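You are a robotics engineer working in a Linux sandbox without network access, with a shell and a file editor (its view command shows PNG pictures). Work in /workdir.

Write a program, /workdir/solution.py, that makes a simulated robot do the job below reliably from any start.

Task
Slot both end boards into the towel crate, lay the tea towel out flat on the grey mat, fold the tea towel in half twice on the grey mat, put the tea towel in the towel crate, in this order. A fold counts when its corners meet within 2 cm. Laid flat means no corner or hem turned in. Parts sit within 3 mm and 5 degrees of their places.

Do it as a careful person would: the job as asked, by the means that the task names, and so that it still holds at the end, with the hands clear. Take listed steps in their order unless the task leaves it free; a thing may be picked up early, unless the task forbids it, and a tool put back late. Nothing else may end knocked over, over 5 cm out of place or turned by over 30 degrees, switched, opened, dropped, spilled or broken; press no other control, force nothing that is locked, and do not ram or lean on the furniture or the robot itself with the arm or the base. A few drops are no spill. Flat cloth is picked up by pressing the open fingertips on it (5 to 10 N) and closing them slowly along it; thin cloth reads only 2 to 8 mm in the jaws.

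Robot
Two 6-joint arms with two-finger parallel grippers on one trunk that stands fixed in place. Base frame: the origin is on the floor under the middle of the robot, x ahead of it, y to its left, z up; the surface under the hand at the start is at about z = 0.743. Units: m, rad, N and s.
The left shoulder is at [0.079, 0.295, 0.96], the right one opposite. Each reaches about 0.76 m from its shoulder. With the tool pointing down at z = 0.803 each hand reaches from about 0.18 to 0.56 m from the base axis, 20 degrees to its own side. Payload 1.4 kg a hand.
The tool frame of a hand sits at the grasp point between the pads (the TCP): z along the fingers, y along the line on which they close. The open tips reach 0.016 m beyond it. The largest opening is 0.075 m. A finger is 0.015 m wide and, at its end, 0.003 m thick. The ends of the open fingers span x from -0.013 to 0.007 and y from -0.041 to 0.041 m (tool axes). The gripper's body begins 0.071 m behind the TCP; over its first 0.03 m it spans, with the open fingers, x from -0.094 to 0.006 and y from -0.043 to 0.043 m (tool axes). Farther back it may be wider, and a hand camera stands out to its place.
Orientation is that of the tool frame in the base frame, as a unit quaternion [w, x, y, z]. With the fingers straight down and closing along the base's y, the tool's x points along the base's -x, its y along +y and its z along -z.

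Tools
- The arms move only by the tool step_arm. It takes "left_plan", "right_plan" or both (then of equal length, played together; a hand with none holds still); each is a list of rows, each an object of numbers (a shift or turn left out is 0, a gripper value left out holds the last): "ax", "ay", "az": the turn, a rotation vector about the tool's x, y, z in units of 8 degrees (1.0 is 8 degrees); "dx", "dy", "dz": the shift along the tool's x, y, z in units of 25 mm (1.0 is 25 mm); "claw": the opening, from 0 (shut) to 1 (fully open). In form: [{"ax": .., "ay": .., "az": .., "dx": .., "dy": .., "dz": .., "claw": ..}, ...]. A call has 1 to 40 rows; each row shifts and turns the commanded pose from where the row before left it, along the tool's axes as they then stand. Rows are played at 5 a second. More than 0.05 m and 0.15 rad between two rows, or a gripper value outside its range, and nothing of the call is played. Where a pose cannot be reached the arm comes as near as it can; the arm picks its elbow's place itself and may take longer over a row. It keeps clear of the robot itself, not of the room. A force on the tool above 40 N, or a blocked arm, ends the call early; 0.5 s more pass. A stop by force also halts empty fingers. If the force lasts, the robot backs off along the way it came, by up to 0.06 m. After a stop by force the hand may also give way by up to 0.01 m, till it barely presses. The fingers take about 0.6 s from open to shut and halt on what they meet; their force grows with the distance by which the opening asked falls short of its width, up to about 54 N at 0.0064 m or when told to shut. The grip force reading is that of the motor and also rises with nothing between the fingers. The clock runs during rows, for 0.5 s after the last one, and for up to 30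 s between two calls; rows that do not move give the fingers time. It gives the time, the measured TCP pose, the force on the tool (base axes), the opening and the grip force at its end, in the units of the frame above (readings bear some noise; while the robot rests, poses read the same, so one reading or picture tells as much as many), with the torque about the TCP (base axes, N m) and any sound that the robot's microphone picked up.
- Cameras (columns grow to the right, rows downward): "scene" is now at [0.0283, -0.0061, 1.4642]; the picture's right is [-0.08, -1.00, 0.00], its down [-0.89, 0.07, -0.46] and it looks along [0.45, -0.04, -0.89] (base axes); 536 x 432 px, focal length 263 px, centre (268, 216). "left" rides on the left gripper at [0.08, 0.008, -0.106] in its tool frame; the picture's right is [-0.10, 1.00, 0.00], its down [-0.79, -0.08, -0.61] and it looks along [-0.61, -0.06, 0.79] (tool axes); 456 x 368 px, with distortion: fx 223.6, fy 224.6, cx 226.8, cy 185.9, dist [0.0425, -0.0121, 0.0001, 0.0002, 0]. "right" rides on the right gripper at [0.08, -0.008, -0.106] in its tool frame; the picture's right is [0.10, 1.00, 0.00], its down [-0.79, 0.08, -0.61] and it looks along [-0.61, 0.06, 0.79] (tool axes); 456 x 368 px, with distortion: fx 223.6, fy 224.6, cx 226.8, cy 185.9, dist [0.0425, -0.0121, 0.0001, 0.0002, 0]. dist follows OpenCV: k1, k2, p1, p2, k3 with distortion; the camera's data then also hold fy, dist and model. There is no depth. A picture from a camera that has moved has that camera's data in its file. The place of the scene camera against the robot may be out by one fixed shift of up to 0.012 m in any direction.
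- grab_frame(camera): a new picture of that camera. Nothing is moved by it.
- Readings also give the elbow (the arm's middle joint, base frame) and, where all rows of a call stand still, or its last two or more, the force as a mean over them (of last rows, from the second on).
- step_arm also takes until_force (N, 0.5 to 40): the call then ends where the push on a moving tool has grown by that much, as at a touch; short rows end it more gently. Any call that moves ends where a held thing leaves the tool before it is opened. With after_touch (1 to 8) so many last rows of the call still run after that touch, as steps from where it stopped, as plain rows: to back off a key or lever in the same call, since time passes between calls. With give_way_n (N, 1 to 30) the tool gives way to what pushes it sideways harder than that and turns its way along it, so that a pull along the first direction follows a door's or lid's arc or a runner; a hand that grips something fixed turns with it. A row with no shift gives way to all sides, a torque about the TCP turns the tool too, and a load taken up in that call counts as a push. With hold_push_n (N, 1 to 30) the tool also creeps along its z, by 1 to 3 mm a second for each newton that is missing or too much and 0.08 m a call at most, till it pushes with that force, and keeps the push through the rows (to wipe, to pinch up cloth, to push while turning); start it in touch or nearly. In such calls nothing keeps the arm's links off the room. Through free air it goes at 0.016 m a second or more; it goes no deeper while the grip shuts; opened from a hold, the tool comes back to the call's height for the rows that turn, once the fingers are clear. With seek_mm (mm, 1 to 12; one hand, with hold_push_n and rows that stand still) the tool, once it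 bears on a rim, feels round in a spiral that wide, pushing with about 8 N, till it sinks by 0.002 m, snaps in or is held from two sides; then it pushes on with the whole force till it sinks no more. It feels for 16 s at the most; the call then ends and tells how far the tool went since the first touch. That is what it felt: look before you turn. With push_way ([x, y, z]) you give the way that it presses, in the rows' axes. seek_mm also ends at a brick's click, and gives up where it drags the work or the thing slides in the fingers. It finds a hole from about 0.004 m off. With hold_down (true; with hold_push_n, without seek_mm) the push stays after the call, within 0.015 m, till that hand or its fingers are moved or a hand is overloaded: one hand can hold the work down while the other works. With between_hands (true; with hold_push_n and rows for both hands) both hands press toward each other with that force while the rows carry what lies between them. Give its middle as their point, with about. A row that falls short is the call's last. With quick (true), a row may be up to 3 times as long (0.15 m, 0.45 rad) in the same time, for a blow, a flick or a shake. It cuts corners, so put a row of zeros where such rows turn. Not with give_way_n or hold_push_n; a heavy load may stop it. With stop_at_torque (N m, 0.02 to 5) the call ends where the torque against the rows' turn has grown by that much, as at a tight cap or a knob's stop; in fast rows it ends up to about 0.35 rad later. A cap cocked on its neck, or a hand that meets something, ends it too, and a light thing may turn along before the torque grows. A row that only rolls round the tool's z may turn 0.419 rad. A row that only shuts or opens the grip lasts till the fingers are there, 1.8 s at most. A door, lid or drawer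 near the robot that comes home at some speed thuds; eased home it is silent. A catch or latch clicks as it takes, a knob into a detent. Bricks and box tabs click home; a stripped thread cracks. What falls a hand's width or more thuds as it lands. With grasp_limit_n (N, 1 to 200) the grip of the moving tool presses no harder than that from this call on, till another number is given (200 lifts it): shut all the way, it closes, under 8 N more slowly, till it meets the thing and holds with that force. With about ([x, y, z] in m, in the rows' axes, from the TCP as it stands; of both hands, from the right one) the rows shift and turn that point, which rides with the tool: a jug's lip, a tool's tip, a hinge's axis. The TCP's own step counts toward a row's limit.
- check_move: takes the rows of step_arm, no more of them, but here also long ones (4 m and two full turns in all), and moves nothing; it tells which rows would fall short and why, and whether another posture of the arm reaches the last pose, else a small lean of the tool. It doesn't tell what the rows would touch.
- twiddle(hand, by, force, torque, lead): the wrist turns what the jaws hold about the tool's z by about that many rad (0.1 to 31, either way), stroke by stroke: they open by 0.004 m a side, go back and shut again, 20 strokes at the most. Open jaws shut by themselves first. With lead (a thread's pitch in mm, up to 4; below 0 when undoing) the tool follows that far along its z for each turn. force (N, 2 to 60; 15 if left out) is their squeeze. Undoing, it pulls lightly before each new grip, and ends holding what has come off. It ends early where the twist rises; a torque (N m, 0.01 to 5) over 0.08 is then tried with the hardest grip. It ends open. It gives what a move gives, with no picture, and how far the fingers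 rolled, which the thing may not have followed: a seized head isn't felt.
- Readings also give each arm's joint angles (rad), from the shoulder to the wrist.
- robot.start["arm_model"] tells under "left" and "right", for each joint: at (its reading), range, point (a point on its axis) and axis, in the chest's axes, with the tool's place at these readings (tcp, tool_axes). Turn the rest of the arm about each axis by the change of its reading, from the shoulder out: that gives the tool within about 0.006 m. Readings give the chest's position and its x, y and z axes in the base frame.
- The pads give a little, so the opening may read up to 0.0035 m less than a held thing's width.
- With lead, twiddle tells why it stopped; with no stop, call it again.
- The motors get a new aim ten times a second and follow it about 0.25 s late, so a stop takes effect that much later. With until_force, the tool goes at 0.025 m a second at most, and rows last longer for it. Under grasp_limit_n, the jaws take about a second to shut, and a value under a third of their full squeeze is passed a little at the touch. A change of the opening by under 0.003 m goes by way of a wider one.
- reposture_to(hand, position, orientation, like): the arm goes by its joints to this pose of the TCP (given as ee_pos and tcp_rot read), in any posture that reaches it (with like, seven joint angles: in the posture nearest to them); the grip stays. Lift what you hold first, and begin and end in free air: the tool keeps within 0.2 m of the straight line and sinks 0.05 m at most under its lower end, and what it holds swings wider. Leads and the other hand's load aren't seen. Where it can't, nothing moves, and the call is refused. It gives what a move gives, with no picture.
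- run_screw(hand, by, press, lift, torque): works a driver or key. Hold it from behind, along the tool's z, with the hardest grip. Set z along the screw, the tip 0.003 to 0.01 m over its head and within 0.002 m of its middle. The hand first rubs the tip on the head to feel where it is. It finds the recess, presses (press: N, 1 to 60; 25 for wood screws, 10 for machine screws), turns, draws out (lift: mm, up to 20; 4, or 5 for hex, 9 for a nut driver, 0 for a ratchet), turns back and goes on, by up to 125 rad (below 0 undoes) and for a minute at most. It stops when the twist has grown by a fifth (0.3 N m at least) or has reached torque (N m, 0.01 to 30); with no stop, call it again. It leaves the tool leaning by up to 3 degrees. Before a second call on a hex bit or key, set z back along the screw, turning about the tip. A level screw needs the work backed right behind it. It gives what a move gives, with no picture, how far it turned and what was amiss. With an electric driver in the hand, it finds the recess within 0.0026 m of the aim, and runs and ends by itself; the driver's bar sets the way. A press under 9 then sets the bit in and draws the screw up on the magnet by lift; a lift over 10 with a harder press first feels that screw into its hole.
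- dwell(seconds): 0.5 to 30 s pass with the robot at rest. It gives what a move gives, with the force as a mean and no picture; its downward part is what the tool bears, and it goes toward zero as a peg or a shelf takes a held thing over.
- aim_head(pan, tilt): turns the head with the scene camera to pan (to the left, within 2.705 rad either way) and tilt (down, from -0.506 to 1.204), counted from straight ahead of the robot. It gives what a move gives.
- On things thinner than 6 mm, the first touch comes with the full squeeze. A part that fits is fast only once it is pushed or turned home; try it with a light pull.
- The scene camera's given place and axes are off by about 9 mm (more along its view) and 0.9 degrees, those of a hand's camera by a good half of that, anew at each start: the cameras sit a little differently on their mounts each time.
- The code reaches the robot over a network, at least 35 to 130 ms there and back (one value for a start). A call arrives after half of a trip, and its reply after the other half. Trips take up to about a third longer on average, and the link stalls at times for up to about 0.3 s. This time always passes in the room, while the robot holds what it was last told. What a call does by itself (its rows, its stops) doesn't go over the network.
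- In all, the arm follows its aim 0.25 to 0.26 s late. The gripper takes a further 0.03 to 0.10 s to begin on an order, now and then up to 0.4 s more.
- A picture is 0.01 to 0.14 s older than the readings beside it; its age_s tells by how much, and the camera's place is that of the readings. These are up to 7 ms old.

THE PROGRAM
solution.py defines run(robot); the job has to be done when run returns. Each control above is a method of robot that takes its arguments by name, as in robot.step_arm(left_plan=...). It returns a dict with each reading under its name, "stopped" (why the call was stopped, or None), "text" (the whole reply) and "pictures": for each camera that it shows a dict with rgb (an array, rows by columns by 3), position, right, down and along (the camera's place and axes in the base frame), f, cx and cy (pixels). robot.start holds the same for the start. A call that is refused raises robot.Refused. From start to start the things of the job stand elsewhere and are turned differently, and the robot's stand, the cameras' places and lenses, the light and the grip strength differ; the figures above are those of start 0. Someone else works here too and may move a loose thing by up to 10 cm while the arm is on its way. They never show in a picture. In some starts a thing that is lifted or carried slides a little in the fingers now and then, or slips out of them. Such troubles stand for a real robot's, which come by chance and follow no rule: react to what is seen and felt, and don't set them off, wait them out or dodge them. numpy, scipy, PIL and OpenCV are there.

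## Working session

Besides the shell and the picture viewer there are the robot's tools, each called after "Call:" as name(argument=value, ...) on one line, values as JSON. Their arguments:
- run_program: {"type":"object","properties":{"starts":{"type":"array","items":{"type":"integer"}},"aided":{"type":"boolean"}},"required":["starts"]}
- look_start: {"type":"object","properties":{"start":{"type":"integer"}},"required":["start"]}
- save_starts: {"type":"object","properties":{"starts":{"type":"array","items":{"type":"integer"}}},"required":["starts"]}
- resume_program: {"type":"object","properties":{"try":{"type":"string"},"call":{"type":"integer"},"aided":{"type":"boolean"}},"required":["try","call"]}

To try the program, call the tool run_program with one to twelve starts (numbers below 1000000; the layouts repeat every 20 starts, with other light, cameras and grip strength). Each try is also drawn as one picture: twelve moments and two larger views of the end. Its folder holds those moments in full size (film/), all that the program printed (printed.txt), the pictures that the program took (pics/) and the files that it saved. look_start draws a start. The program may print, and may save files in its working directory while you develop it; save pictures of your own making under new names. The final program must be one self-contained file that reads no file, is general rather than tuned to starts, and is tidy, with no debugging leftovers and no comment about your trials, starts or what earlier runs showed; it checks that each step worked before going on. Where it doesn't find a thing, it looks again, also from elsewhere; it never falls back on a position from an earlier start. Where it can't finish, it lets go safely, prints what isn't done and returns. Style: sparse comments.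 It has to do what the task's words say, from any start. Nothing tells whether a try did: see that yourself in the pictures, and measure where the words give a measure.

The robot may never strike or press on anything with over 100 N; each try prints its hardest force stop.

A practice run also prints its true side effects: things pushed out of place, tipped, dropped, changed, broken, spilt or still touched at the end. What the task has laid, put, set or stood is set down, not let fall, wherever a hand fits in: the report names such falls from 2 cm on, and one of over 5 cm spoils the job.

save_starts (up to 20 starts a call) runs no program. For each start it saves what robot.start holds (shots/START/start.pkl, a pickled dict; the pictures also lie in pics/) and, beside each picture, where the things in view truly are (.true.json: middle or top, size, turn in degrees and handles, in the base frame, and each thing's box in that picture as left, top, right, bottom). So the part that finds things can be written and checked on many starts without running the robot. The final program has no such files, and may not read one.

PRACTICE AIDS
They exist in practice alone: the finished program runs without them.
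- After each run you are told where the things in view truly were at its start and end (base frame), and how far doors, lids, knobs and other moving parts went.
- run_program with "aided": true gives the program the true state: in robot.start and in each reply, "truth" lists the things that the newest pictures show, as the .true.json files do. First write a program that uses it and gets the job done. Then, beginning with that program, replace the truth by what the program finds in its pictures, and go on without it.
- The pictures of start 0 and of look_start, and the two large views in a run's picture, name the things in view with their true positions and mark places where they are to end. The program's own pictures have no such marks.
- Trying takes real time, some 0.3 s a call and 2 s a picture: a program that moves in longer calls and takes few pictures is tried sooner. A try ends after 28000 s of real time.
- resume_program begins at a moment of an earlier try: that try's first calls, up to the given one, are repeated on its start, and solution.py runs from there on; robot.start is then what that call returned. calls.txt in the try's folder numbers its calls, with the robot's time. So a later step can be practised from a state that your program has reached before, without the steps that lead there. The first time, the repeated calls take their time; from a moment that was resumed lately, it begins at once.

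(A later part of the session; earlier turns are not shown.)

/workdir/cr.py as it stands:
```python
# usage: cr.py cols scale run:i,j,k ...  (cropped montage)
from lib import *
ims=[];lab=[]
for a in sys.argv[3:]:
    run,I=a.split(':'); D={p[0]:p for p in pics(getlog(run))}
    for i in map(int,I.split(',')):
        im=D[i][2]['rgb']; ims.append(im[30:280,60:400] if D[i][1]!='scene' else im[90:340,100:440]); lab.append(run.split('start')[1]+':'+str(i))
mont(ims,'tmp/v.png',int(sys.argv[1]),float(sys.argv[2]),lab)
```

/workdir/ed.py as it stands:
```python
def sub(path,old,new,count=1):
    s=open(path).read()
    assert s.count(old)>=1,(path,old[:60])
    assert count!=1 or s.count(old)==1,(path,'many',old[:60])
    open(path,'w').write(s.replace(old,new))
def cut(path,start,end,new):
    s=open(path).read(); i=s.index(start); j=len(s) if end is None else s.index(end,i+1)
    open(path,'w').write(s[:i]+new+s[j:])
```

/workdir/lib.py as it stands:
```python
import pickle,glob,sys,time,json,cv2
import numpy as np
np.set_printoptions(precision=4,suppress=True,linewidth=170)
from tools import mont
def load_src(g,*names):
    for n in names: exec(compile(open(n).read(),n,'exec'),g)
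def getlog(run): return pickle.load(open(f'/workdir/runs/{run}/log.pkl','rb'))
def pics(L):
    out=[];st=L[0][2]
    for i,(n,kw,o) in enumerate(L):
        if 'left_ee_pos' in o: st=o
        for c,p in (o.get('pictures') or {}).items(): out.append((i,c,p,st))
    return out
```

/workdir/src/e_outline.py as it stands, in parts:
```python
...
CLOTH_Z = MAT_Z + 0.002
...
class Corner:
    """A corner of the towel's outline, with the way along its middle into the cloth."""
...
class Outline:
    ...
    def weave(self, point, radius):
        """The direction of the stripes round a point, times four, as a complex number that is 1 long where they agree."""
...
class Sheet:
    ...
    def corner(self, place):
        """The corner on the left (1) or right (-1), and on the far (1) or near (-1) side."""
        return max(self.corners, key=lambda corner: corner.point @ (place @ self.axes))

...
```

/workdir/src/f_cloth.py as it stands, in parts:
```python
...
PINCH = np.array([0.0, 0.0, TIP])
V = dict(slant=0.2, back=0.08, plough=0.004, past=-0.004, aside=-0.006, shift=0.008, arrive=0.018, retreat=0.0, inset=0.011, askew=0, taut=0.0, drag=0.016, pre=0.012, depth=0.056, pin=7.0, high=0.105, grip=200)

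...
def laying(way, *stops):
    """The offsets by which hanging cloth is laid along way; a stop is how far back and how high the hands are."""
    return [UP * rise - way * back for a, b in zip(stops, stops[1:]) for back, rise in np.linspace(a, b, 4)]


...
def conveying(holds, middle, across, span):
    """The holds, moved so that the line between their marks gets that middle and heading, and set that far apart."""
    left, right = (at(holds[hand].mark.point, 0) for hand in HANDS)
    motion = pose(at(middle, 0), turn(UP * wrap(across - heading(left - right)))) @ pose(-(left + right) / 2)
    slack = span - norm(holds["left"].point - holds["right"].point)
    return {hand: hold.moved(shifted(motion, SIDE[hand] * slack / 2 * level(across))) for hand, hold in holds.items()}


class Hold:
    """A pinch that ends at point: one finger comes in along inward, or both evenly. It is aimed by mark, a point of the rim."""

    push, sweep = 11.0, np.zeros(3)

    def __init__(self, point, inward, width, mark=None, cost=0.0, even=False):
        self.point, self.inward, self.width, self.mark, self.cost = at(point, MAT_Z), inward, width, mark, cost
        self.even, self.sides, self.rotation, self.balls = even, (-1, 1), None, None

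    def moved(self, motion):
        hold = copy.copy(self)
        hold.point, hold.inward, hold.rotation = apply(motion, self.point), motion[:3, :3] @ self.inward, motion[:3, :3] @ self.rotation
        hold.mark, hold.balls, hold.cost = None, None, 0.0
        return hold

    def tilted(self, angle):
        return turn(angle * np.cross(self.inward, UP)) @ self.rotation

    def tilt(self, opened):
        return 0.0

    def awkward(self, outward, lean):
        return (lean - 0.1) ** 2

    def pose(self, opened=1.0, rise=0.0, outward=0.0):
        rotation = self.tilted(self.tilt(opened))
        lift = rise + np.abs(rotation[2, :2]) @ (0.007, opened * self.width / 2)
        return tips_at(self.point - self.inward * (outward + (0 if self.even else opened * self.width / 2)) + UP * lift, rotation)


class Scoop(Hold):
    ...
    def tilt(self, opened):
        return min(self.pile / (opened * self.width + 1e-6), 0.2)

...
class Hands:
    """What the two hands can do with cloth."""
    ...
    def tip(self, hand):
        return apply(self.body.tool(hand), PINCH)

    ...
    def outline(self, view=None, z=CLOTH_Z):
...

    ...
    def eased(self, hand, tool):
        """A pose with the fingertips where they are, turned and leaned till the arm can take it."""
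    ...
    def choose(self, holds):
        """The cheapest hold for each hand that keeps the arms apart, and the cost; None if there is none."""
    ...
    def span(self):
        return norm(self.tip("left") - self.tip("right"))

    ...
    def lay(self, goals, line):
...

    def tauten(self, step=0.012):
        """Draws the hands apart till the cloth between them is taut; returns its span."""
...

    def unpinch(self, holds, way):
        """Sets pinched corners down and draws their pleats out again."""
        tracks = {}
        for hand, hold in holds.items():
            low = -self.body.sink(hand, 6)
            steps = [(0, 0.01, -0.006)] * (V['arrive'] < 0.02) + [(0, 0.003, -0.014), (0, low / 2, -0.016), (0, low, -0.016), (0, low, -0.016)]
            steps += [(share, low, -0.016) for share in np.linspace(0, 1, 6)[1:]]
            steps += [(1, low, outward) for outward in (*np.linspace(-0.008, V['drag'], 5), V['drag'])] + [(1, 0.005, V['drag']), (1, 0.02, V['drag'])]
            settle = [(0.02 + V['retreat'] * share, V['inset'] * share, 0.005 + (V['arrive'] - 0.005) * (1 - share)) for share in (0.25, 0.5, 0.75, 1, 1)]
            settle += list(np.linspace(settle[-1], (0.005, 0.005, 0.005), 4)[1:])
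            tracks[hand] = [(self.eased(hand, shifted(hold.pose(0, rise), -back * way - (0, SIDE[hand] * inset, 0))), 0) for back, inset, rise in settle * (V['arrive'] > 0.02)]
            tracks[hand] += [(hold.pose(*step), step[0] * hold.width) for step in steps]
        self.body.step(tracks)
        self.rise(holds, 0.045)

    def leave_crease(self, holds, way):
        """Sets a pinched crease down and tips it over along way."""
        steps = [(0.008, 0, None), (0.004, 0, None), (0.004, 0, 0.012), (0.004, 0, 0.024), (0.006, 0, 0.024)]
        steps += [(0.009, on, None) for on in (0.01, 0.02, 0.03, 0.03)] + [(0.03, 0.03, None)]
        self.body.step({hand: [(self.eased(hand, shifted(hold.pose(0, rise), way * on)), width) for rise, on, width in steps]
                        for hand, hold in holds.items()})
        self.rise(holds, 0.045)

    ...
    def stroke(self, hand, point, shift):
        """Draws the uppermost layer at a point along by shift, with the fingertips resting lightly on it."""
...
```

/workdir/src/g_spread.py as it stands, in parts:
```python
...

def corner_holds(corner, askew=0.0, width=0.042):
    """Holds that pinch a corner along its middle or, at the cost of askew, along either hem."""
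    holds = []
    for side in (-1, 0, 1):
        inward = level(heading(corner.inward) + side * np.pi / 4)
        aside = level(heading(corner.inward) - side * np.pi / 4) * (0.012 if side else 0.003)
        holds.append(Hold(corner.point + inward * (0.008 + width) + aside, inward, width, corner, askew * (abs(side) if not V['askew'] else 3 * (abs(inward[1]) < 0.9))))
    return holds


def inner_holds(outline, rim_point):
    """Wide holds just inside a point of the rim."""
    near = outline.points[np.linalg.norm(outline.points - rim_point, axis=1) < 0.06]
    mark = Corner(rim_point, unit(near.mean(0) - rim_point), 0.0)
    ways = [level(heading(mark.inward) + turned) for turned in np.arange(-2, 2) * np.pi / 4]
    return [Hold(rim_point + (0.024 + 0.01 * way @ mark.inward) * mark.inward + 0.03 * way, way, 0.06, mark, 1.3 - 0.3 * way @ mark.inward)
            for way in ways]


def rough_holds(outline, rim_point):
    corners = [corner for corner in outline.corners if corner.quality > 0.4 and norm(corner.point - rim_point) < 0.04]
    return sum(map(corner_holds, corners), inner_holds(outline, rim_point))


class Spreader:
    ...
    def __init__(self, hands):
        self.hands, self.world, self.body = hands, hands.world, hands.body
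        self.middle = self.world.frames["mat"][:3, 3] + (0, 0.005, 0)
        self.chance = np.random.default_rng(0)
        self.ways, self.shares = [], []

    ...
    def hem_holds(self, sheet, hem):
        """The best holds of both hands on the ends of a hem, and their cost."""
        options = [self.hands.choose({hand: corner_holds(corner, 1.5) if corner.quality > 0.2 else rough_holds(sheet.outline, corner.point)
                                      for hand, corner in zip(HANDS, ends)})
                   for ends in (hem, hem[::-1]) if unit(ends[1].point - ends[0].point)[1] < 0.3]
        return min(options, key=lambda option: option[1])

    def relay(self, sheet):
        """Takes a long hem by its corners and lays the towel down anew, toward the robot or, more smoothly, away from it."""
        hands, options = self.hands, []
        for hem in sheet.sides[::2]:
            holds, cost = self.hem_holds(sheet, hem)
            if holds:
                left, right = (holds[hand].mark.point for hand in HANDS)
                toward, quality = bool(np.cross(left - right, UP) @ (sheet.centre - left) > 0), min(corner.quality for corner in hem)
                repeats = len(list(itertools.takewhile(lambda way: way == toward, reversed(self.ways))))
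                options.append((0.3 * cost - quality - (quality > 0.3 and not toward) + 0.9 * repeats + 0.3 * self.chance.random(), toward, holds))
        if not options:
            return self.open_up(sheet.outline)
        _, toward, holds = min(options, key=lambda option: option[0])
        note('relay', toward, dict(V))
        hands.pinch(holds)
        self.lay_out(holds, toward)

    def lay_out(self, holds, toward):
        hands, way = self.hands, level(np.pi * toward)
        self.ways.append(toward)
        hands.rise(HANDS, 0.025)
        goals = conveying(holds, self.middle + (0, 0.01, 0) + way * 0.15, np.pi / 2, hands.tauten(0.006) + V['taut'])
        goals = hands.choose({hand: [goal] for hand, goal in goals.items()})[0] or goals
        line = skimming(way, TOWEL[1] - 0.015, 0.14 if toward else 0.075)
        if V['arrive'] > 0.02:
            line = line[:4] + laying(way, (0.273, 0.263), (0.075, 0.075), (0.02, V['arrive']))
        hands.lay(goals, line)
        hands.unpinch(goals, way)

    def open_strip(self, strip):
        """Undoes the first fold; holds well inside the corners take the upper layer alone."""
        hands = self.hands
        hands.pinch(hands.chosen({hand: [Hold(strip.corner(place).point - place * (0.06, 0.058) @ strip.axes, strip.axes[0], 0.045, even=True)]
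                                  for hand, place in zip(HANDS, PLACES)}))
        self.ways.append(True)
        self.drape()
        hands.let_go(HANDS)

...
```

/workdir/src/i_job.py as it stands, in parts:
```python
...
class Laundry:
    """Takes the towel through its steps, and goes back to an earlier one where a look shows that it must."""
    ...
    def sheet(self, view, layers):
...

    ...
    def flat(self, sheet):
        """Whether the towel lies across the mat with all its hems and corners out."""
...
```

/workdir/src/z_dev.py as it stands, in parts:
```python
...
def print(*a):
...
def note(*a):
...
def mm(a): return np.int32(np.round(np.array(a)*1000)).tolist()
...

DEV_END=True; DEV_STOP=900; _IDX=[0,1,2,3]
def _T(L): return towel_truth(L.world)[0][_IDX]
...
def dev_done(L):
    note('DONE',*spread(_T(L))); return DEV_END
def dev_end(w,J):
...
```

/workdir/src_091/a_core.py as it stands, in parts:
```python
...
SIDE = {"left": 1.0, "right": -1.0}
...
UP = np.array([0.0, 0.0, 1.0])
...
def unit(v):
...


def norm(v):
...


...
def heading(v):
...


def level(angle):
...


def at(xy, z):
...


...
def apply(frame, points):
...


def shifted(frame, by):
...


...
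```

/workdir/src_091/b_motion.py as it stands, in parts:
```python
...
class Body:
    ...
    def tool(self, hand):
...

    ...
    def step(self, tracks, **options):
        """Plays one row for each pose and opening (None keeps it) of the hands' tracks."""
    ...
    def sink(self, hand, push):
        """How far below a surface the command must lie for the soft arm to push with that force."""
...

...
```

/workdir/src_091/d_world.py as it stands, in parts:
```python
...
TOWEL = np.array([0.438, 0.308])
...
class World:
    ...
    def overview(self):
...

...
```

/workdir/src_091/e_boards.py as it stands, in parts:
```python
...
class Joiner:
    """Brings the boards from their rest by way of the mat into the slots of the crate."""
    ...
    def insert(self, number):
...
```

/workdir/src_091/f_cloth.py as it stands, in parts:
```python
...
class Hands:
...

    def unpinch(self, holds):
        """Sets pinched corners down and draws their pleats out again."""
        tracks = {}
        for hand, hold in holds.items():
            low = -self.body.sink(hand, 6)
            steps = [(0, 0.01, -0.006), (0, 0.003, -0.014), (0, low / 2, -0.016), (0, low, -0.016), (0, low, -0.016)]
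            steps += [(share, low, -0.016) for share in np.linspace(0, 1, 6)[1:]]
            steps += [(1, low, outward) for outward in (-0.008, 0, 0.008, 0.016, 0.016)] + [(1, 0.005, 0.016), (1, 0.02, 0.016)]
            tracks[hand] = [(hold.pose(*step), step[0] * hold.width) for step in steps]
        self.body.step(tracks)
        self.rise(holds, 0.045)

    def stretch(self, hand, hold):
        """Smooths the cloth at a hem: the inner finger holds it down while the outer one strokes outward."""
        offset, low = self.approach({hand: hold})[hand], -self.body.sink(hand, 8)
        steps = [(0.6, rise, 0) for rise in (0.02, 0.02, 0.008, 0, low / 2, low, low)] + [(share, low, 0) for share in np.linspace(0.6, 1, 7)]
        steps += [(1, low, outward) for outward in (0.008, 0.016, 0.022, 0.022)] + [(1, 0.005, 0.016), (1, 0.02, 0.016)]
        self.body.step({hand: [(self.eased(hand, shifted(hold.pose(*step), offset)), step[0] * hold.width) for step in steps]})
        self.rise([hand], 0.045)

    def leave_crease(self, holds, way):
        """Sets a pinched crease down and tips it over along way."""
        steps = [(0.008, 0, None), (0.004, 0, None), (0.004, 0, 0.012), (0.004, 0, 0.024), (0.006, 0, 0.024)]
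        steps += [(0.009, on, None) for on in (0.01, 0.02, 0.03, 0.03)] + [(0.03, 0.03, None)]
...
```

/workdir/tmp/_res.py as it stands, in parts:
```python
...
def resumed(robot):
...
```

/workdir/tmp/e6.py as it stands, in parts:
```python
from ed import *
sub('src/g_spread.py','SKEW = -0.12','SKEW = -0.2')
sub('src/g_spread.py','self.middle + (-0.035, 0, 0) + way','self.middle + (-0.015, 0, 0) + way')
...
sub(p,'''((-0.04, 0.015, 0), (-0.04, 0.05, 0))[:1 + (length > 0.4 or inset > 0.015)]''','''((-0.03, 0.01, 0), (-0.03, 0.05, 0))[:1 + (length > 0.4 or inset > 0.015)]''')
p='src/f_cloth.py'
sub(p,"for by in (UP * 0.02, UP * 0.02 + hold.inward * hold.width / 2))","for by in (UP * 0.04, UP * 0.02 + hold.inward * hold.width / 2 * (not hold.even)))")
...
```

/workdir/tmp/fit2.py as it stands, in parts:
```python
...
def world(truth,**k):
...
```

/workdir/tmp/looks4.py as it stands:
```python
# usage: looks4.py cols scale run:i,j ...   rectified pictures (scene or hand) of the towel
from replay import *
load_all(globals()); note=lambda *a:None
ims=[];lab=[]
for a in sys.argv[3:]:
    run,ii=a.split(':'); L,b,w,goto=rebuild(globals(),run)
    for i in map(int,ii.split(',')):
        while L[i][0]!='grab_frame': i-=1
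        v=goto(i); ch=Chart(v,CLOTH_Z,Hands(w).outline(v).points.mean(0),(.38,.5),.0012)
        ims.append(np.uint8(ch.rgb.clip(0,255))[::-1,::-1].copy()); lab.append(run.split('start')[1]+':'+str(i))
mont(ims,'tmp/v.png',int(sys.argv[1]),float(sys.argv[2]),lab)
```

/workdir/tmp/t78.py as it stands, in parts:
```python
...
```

```bash
cd /workdir && cp -r src src_093 && cat > tmp/e.py <<'E'
from ed import *
G='src/g_spread.py'
cut(G,'def corner_holds','def inner_holds','''def corner_holds(corner, hem=None, width=0.042):
    """Holds that pinch a corner, best across a given hem: a pleat that runs askew to the threads puckers the cloth."""
    holds = []
    for side in (-1, 0, 1):
        inward = level(heading(corner.inward) + side * np.pi / 4)
        aside = level(heading(corner.inward) - side * np.pi / 4) * (V['rim'] if side else 0.003)
        cost = V['diag'] * (side == 0) if hem is None else 4 * abs(inward @ hem)
        holds.append(Hold(corner.point + inward * (0.008 + width) + aside, inward, width, corner, cost))
    return holds


''')
sub(G,'''        options = [self.hands.choose({hand: corner_holds(corner, 1.5) if''','''        along = unit(hem[1].point - hem[0].point)
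        options = [self.hands.choose({hand: corner_holds(corner, along, V['width']) if''')
sub(G,'self.middle = self.world.frames["mat"][:3, 3] + (0, 0.005, 0)','self.middle = self.world.frames["mat"][:3, 3] + (-0.025, 0.005, 0)')
cut(G,'        goals = conveying(holds, self.middle + (0, 0.01, 0)','        hands.lay(goals, line)','''        goals = conveying(holds, self.middle + (0, 0.005, 0) + way * (0.16 - V['drag']), np.pi / 2, hands.tauten(0.006) + V['taut'])
        goals = hands.choose({hand: [goal] for hand, goal in goals.items()})[0] or goals
        line = laying(way, (0.39 if toward else 0.31, 0.285), (0.25, 0.235), (0.065, 0.07), (0.02, max(V['arrive'], 0.025)))
        line += [UP * 0.018] * (V['arrive'] < 0.02)
''')
F='src/f_cloth.py'
sub(F,"arrive=0.018, retreat=0.0, inset=0.011, askew=0, taut=0.0, drag=0.016,","arrive=0.018, retreat=0.0, inset=0.0, rim=0.012, diag=1.5, width=0.042, taut=0.005, drag=0.022, spread=0.0,")
sub(F,"(0.005, 0.005, 0.005), 4)","(0.005, 0, 0.005), 4)")
sub(F,"tracks[hand] += [(hold.pose(*step), step[0] * hold.width) for step in steps]","tracks[hand] += [(shifted(hold.pose(*step), (0, SIDE[hand] * V['spread'] * step[0], 0)), step[0] * hold.width) for step in steps]")
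E
python3 -c "import sys;sys.path.insert(0,'.');exec(open('tmp/e.py').read())"
cat > tmp/x18.py <<'E'

def run(robot):
    b,w=resumed(robot); J=Joiner(w); La=Laundry(w,J); H=La.hands; S=La.spreader
    def look():
        sh=La.sheet(La.look(),1); r=La.flat(sh); print('!',[l for l in _LINES if ' look ' in l][-1],r); return sh
    sw,un=Hands.swing,Hands.unpinch
    def swing(*a): sw(*a); w.overview(); print('! hang',SPY.n)
    def unpinch(*a): w.overview(); print('! low',SPY.n); un(*a)
    Hands.swing,Hands.unpinch=swing,unpinch
    sh=look()
    for tw in (True,False,True):
        S.ways=[not tw]*5; S.relay(sh); print('!',[l for l in _LINES if ' pinch ' in l][-1]); sh=look()
E
./mkres tmp/x18.py 018_start1:257
```

```text
(no output)
```

Call:
resume_program(try="018_start1", call=257, aided=true)

```text
start 1: the program ran to its end; ended at 596 s after 55 calls; force stops 0; side effects: none; picture: runs/094_start1/film.png
truly, at the start (base frame, m): end board middle [0.223, 0.329, 0.778], turned -82.0 degrees; end board middle [0.273, 0.336, 0.778], turned -82.0 degrees; tea towel middle [0.498, 0.309, 0.759], its own corners [[0.451, 0.386, 0.741], [0.403, 0.274, 0.741], [0.595, 0.3, 0.741], [0.554, 0.376, 0.741]], 24% lying open; grey mat top [0.445, -0.07, 0.743], turned -90.0 degrees; towel crate top [0.405, -0.465, 0.748], turned -90.0 degrees; board rest middle [0.248, 0.332, 0.75], turned -82.0 degrees
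truly, at the end (base frame, m): end board middle [0.234, -0.469, 0.781], turned 90.0 degrees; end board middle [0.564, -0.473, 0.781], turned -90.0 degrees; tea towel middle [0.451, -0.062, 0.746], its own corners [[0.294, 0.148, 0.744], [0.608, 0.154, 0.744], [0.605, -0.283, 0.745], [0.289, -0.271, 0.746]], 94% lying open; grey mat top [0.445, -0.07, 0.743], turned -90.0 degrees; towel crate top [0.4, -0.47, 0.748], turned -91.0 degrees; board rest middle [0.247, 0.332, 0.75], turned -82.0 degrees; towel crate middle [0.4, -0.47, 0.77], turned -91.0 degrees
! [2 490s] look 1.03 1.0 [0.6, 0.9, 0.9, 0.8] [432, 439, 307, 310] dent 7 False
! hang 14
! low 16
! [7 503s] pinch {'left': ([358, 173], -13, 0.042, 0.56, 'c0:45', 0.0024), 'right': ([284, -223], -5, 0.042, 0.91, 'c3:40', 0.0022)}
! [20 527s] look 0.96 0.93 [0.5, 0.7, 0.9, 0.6] [426, 438, 315, 310] dent 33 False
! hang 32
! low 34
! [25 538s] pinch {'left': ([559, 145], -173, 0.042, 0.55, 'c1:36', 0.002), 'right': ([568, -233], 133, 0.042, 0.87, 'c2:41', 0.002)}
! [38 560s] look 1.02 0.99 [1.0, 0.9, 0.9, 0.6] [436, 431, 316, 312] dent 16 False
! hang 49
! low 51
! [43 573s] pinch {'left': ([305, 149], -1, 0.042, 0.98, 'c0:48', 0.0027), 'right': ([300, -259], 2, 0.042, 0.94, 'c3:39', 0.0021)}
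! [55 596s] look 0.95 0.94 [0.0, 0.4, 0.9, 1.0] [422, 436, 319, 310] dent 35 False
wall 162 cpu 7
```

```bash
cd /workdir && ./py cr.py 3 1.4 094_start1:14,16,20,32,34,38,49,51,55
```

```text
(no output)
```

View /workdir/tmp/v.png

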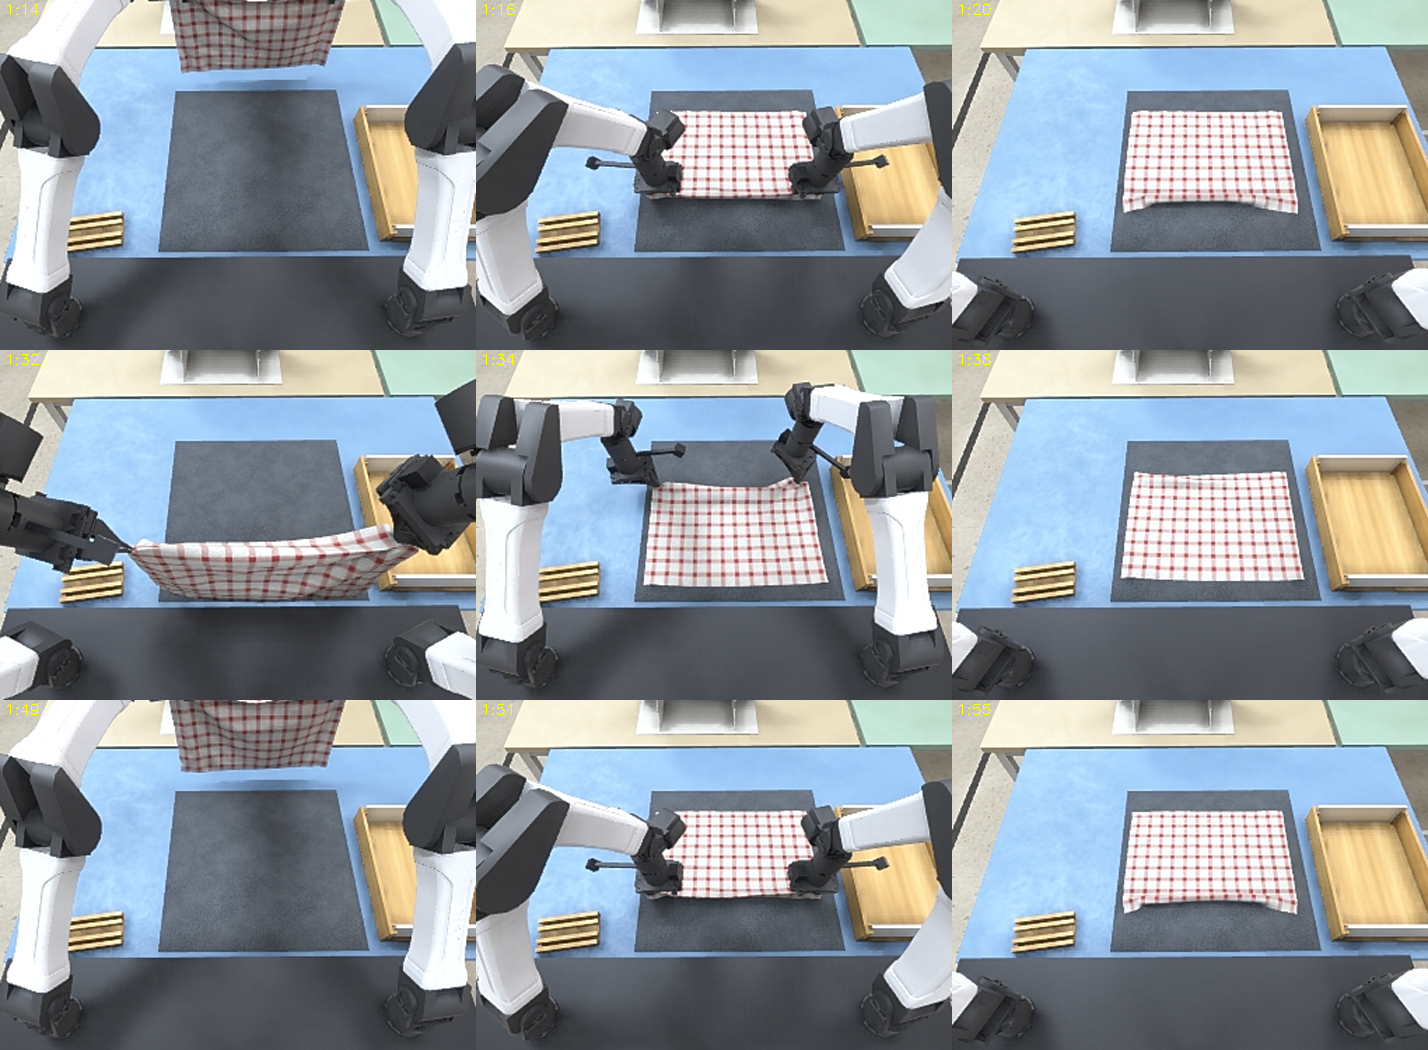

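```bash
cd /workdir && cat > tmp/x18.py <<'E'

def run(robot):
    b,w=resumed(robot); J=Joiner(w); La=Laundry(w,J); H=La.hands; S=La.spreader
    def look():
        sh=La.sheet(La.look(),1); r=La.flat(sh); print('!',[l for l in _LINES if ' look ' in l][-1],r); return sh
    un=Hands.unpinch
    def unpinch(*a): print('! low',mm(H.span()),[l for l in _LINES if ' taut ' in l][-1]); un(*a)
    Hands.unpinch=unpinch
    sh=look()
    for v in (dict(spread=.018),dict(spread=0,arrive=.06),dict(spread=.018,arrive=.06)):
        V.update(v); S.ways=[False]*5; S.relay(sh); sh=look()
E
./mkres tmp/x18.py 018_start1:257
```

```text
(no output)
```

Call:
resume_program(try="018_start1", call=257, aided=true)

```text
start 1: the program ran to its end; ended at 602 s after 48 calls; force stops 0; side effects: none; picture: runs/095_start1/film.png
truly, at the start (base frame, m): end board middle [0.223, 0.329, 0.778], turned -82.0 degrees; end board middle [0.273, 0.336, 0.778], turned -82.0 degrees; tea towel middle [0.498, 0.309, 0.759], its own corners [[0.451, 0.386, 0.741], [0.403, 0.274, 0.741], [0.595, 0.3, 0.741], [0.554, 0.376, 0.741]], 24% lying open; grey mat top [0.445, -0.07, 0.743], turned -90.0 degrees; towel crate top [0.405, -0.465, 0.748], turned -90.0 degrees; board rest middle [0.248, 0.332, 0.75], turned -82.0 degrees
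truly, at the end (base frame, m): end board middle [0.234, -0.469, 0.781], turned 90.0 degrees; end board middle [0.564, -0.473, 0.781], turned -90.0 degrees; tea towel middle [0.441, -0.068, 0.746], its own corners [[0.296, 0.15, 0.744], [0.605, 0.139, 0.744], [0.576, -0.296, 0.744], [0.342, -0.245, 0.744]], 89% lying open; grey mat top [0.445, -0.07, 0.743], turned -90.0 degrees; towel crate top [0.4, -0.47, 0.748], turned -91.0 degrees; board rest middle [0.247, 0.332, 0.75], turned -82.0 degrees; towel crate middle [0.4, -0.47, 0.77], turned -91.0 degrees
! [2 490s] look 1.03 1.0 [0.6, 0.9, 0.9, 0.7] [432, 439, 307, 310] dent 7 False
! low 413 [12 507s] taut 0.0162 0.4094
! [18 527s] look 0.95 0.93 [0.8, 0.9, 0.9, 0.5] [434, 438, 307, 304] dent 31 False
! low 418 [27 543s] taut 0.0116 0.4129
! [33 564s] look 0.95 0.93 [0.0, 0.0, 0.8, 0.8] [414, 437, 317, 313] dent 35 False
! low 361 [42 581s] taut 0.0111 0.3578
! [48 602s] look 0.91 0.89 [0.0, 0.3, 0.8, 0.9] [432, 436, 256, 310] dent 26 False
wall 183 cpu 7
```

```bash
cd /workdir && cat > lk.sh <<'E'
#!/bin/bash
r=$(ls runs | tail -1); ./py tmp/looks4.py ${1:-3} ${2:-1} $r:$(grep -E '^\[[0-9]+ [0-9]+s\] look' runs/$r/out.txt | sed 's/^\[\([0-9]*\) .*/\1/' | tail -n +2 | paste -sd,)
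E
chmod +x lk.sh; ./lk.sh
```

```text
(no output)
```

View /workdir/tmp/v.png

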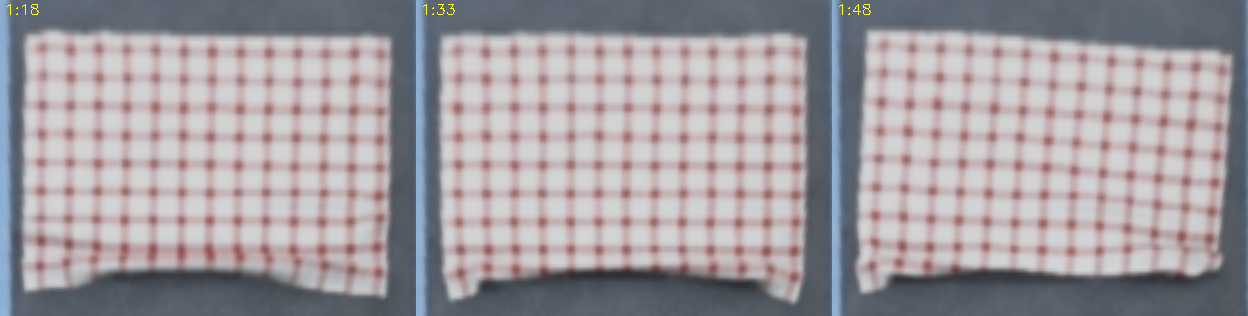

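```bash
cd /workdir && cat > tmp/e.py <<'E'
from ed import *
F='src/f_cloth.py'
sub(F,"push, sweep = 11.0, np.zeros(3)","push, slope, sweep = 11.0, 0.0, np.zeros(3)")
sub(F,'''    def tilt(self, opened):
        return 0.0
''','''    def tilt(self, opened):
        return self.slope * opened
''')
sub(F,"            low = -self.body.sink(hand, 6)\n","            low, hold.slope = -self.body.sink(hand, 6), V['slope']\n")
sub(F,"spread=0.0,","spread=0.0, slope=0.0,")
E
python3 -c "import sys;sys.path.insert(0,'.');exec(open('tmp/e.py').read())"
cat > tmp/x18.py <<'E'

def run(robot):
    b,w=resumed(robot); J=Joiner(w); La=Laundry(w,J); H=La.hands; S=La.spreader
    def look():
        sh=La.sheet(La.look(),1); r=La.flat(sh); print('!',[l for l in _LINES if ' look ' in l][-1],r); return sh
    sh=look()
    for v in (dict(spread=.02,slope=.14,drag=.01),dict(spread=0,slope=0)):
        V.update(v); S.ways=[False]*5; S.relay(sh); sh=look()
    H.stroke('right',at(sh.centre+(.03,0,0),CLOTH_Z),np.array([.05,0,0])); sh=look()
E
./mkres tmp/x18.py 018_start1:257
```

```text
(no output)
```

Call:
resume_program(try="018_start1", call=257, aided=true)

```text
start 1: the program ran to its end; ended at 579 s after 42 calls; force stops 0; side effects: none; picture: runs/096_start1/film.png
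truly, at the start (base frame, m): end board middle [0.223, 0.329, 0.778], turned -82.0 degrees; end board middle [0.273, 0.336, 0.778], turned -82.0 degrees; tea towel middle [0.498, 0.309, 0.759], its own corners [[0.451, 0.386, 0.741], [0.403, 0.274, 0.741], [0.595, 0.3, 0.741], [0.554, 0.376, 0.741]], 24% lying open; grey mat top [0.445, -0.07, 0.743], turned -90.0 degrees; towel crate top [0.405, -0.465, 0.748], turned -90.0 degrees; board rest middle [0.248, 0.332, 0.75], turned -82.0 degrees
truly, at the end (base frame, m): end board middle [0.234, -0.469, 0.781], turned 90.0 degrees; end board middle [0.564, -0.473, 0.781], turned -90.0 degrees; tea towel middle [0.465, -0.063, 0.748], its own corners [[0.309, 0.134, 0.744], [0.596, 0.152, 0.744], [0.596, -0.282, 0.744], [0.31, -0.257, 0.747]], 85% lying open; grey mat top [0.445, -0.07, 0.743], turned -90.0 degrees; towel crate top [0.4, -0.47, 0.748], turned -91.0 degrees; board rest middle [0.247, 0.332, 0.75], turned -82.0 degrees; towel crate middle [0.4, -0.47, 0.77], turned -91.0 degrees
! [2 490s] look 1.03 1.0 [0.6, 0.9, 0.9, 0.7] [432, 439, 307, 310] dent 7 False
! [18 526s] look 1.02 0.98 [0.9, 0.9, 0.8, 0.5] [438, 437, 310, 305] dent 4 True
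! [34 563s] look 1.00 0.97 [0.9, 0.9, 0.9, 0.6] [439, 439, 308, 304] dent 6 True
! [42 579s] look 0.87 0.85 [1.0, 0.9, 1.0, 0.6] [392, 435, 288, 285] dent 43 False
wall 126 cpu 6
```

```bash
cd /workdir && ./lk.sh
```

```text
(no output)
```

View /workdir/tmp/v.png

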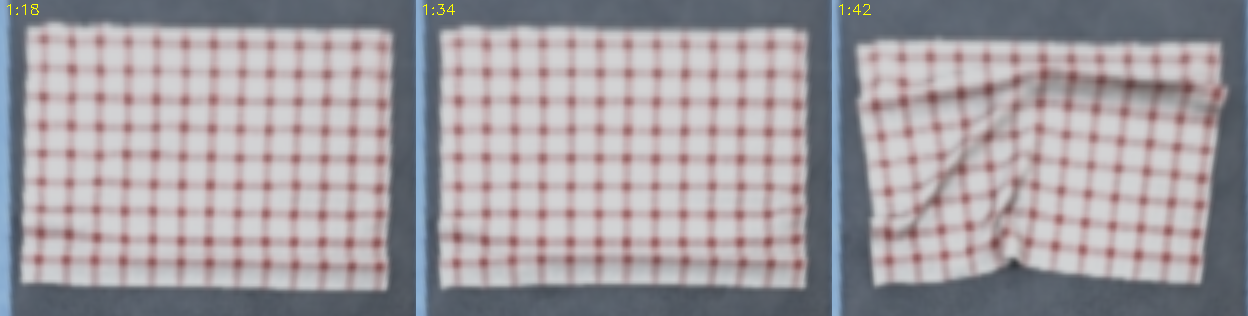

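```bash
cd /workdir && cat > tmp/e.py <<'E'
from ed import *
F='src/f_cloth.py'; G='src/g_spread.py'
cut(F,'    def unpinch(self','    def leave_crease','''    def unpinch(self, holds):
        """Sets a pinched hem down, backing so that it falls outward, and draws it out taut with the outer fingers."""
        body, lead, back = self.body, dict.fromkeys(holds, 0.0), -V['retreat']

        def play(steps):
            body.step({hand: [(shifted(hold.pose(opened, rise - pressed * body.sink(hand, 5), outward + lead[hand]),
                                       (0, SIDE[hand] * V['spread'] * opened, 0)), opened * hold.width)
                              for opened, rise, pressed, outward in steps] for hand, hold in holds.items()})

        for hold in holds.values():
            hold.slope = V['slope']
        stops = [(0, V['arrive'], 0, -0.015), (0, 0.004, 0, back), (0, 0, 1, back), (1, 0, 1, back), (1, 0, 1, (back + V['drag']) / 2), (1, 0, 1, V['drag'])]
        play([step for a, b in zip(stops, stops[1:]) for step in np.linspace(a, b, 5)[1:]])
        for _ in range(3):
            lags = {hand: (self.tip(hand) - apply(hold.pose(1, 0, V['drag']), PINCH)) @ hold.inward for hand, hold in holds.items()}
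            note('lags', mm(list(lags.values())), mm(self.span()))
            if max(lags.values()) < 0.004:
                break
            lead = {hand: np.clip(lead[hand] + lag, 0, 0.035) for hand, lag in lags.items()}
            play(stops[-1:])
        body.step({hand: [(self.eased(hand, shifted(body.tool(hand), UP * rise)), None) for rise in (-0.008, 0.01, 0.025, 0.045, 0.065)] for hand in holds})

''')
cut(G,'        goals = conveying(holds, self.middle + (0, 0.005, 0)','    def open_strip','''        goals = conveying(holds, self.middle + (0, 0.005, 0) + way * (TOWEL[1] / 2 - V['drag']), np.pi / 2, hands.tauten(0.006) + V['taut'])
        goals = hands.choose({hand: [goal] for hand, goal in goals.items()})[0] or goals
        hands.lay(goals, laying(way, (0.39 if toward else 0.31, 0.285), (0.25, 0.235), (0.065, 0.07), (0.015, V['arrive'])))
        hands.unpinch(goals)

''')
sub(G," - (quality > 0.3 and not toward) + 0.9 * repeats"," + 0.9 * repeats")
sub(F,"arrive=0.018, retreat=0.0, inset=0.0,","arrive=0.05, retreat=0.04,")
sub(F,"drag=0.022, spread=0.0, slope=0.0,","drag=0.004, spread=0.02, slope=0.14,")
E
python3 -c "import sys;sys.path.insert(0,'.');exec(open('tmp/e.py').read())"
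cat > tmp/x18.py <<'E'

def run(robot):
    b,w=resumed(robot); J=Joiner(w); La=Laundry(w,J); H=La.hands; S=La.spreader
    def look():
        sh=La.sheet(La.look(),1); r=La.flat(sh); print('!',[l for l in _LINES if ' look ' in l][-1],r); return sh
    sh=look()
    for tw in (True,False):
        S.ways=[not tw]*5; S.relay(sh); sh=look()
E
./mkres tmp/x18.py 018_start1:257
```

```text
(no output)
```

Call:
resume_program(try="018_start1", call=257, aided=true)

```text
start 1: the program ran to its end; ended at 566 s after 35 calls; force stops 0; side effects: none; picture: runs/097_start1/film.png
truly, at the start (base frame, m): end board middle [0.223, 0.329, 0.778], turned -82.0 degrees; end board middle [0.273, 0.336, 0.778], turned -82.0 degrees; tea towel middle [0.498, 0.309, 0.759], its own corners [[0.451, 0.386, 0.741], [0.403, 0.274, 0.741], [0.595, 0.3, 0.741], [0.554, 0.376, 0.741]], 24% lying open; grey mat top [0.445, -0.07, 0.743], turned -90.0 degrees; towel crate top [0.405, -0.465, 0.748], turned -90.0 degrees; board rest middle [0.248, 0.332, 0.75], turned -82.0 degrees
truly, at the end (base frame, m): end board middle [0.234, -0.469, 0.781], turned 90.0 degrees; end board middle [0.564, -0.473, 0.781], turned -90.0 degrees; tea towel middle [0.415, -0.06, 0.745], its own corners [[0.259, 0.159, 0.744], [0.576, 0.157, 0.744], [0.571, -0.28, 0.744], [0.257, -0.279, 0.747]], 100% lying open; grey mat top [0.445, -0.07, 0.743], turned -90.0 degrees; towel crate top [0.4, -0.47, 0.748], turned -91.0 degrees; board rest middle [0.247, 0.332, 0.75], turned -82.0 degrees; towel crate middle [0.4, -0.47, 0.77], turned -91.0 degrees
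! [2 490s] look 1.03 1.0 [0.6, 0.9, 0.9, 0.7] [433, 439, 307, 310] dent 7 False
! [19 528s] look 1.04 1.0 [0.9, 0.9, 0.8, 0.8] [440, 432, 314, 319] dent 3 True
! [35 566s] look 1.04 1.0 [0.9, 0.9, 1.0, 1.0] [437, 440, 314, 318] dent 3 True
wall 126 cpu 5
```

```bash
cd /workdir && ./lk.sh; grep -E "lags|pinch" runs/097*/out.txt
```

```text
[7 503s] pinch {'left': ([357, 174], -14, 0.042, 0.63, 'c0:42', 0.0027), 'right': ([283, -224], -5, 0.042, 0.92, 'c3:41', 0.0026)}
[15 520s] lags [36, 35] 423
[16 521s] lags [2, 1] 423
[24 541s] pinch {'left': ([539, 144], 179, 0.042, 0.8, 'c1:33', 0.0024), 'right': ([534, -264], 177, 0.042, 0.75, 'c2:39', 0.0022)}
[31 558s] lags [9, 4] 432
[32 559s] lags [-7, -5] 429
```

View /workdir/tmp/v.png

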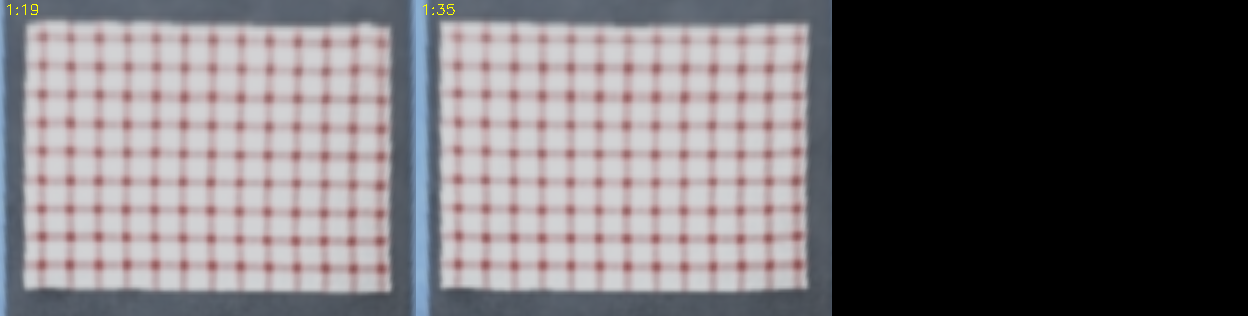

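```bash
cd /workdir && cat > tmp/e.py <<'E'
from ed import *
F='src/f_cloth.py'; G='src/g_spread.py'
cut(G,'def inner_holds','def rough_holds','''def inner_holds(outline, rim_point):
    """Wide holds just inside a point of the rim, best along the threads."""
    near = outline.points[np.linalg.norm(outline.points - rim_point, axis=1) < 0.06]
    mark = Corner(rim_point, unit(near.mean(0) - rim_point), 0.0)
    threads = np.angle(outline.weave(rim_point + 0.03 * mark.inward, 0.048)) / 4
    ways = [level(threads + eighth * np.pi / 4) for eighth in range(8)]
    return [Hold(rim_point + (0.024 + 0.01 * way @ mark.inward) * mark.inward + 0.03 * way, way, 0.06, mark, 1.6 - 0.3 * way @ mark.inward + eighth % 2)
            for eighth, way in enumerate(ways) if way @ mark.inward >= 0]


''')
sub(F,"diag=1.5","diag=1.2")
E
python3 -c "import sys;sys.path.insert(0,'.');exec(open('tmp/e.py').read())"
cat > tmp/x10.py <<'E'

E
sed -i 's/return DEV_END$/return SPY.time>DEV_END/; s/DEV_END=True; DEV_STOP=900/DEV_END=600; DEV_STOP=780/' src/z_dev.py; ./mkall tmp/x10.py && ./py tmp/t78.py 018_start1 | tail -3
```

```text
strip
stow
[-1.     -0.0044  0.    ]
```

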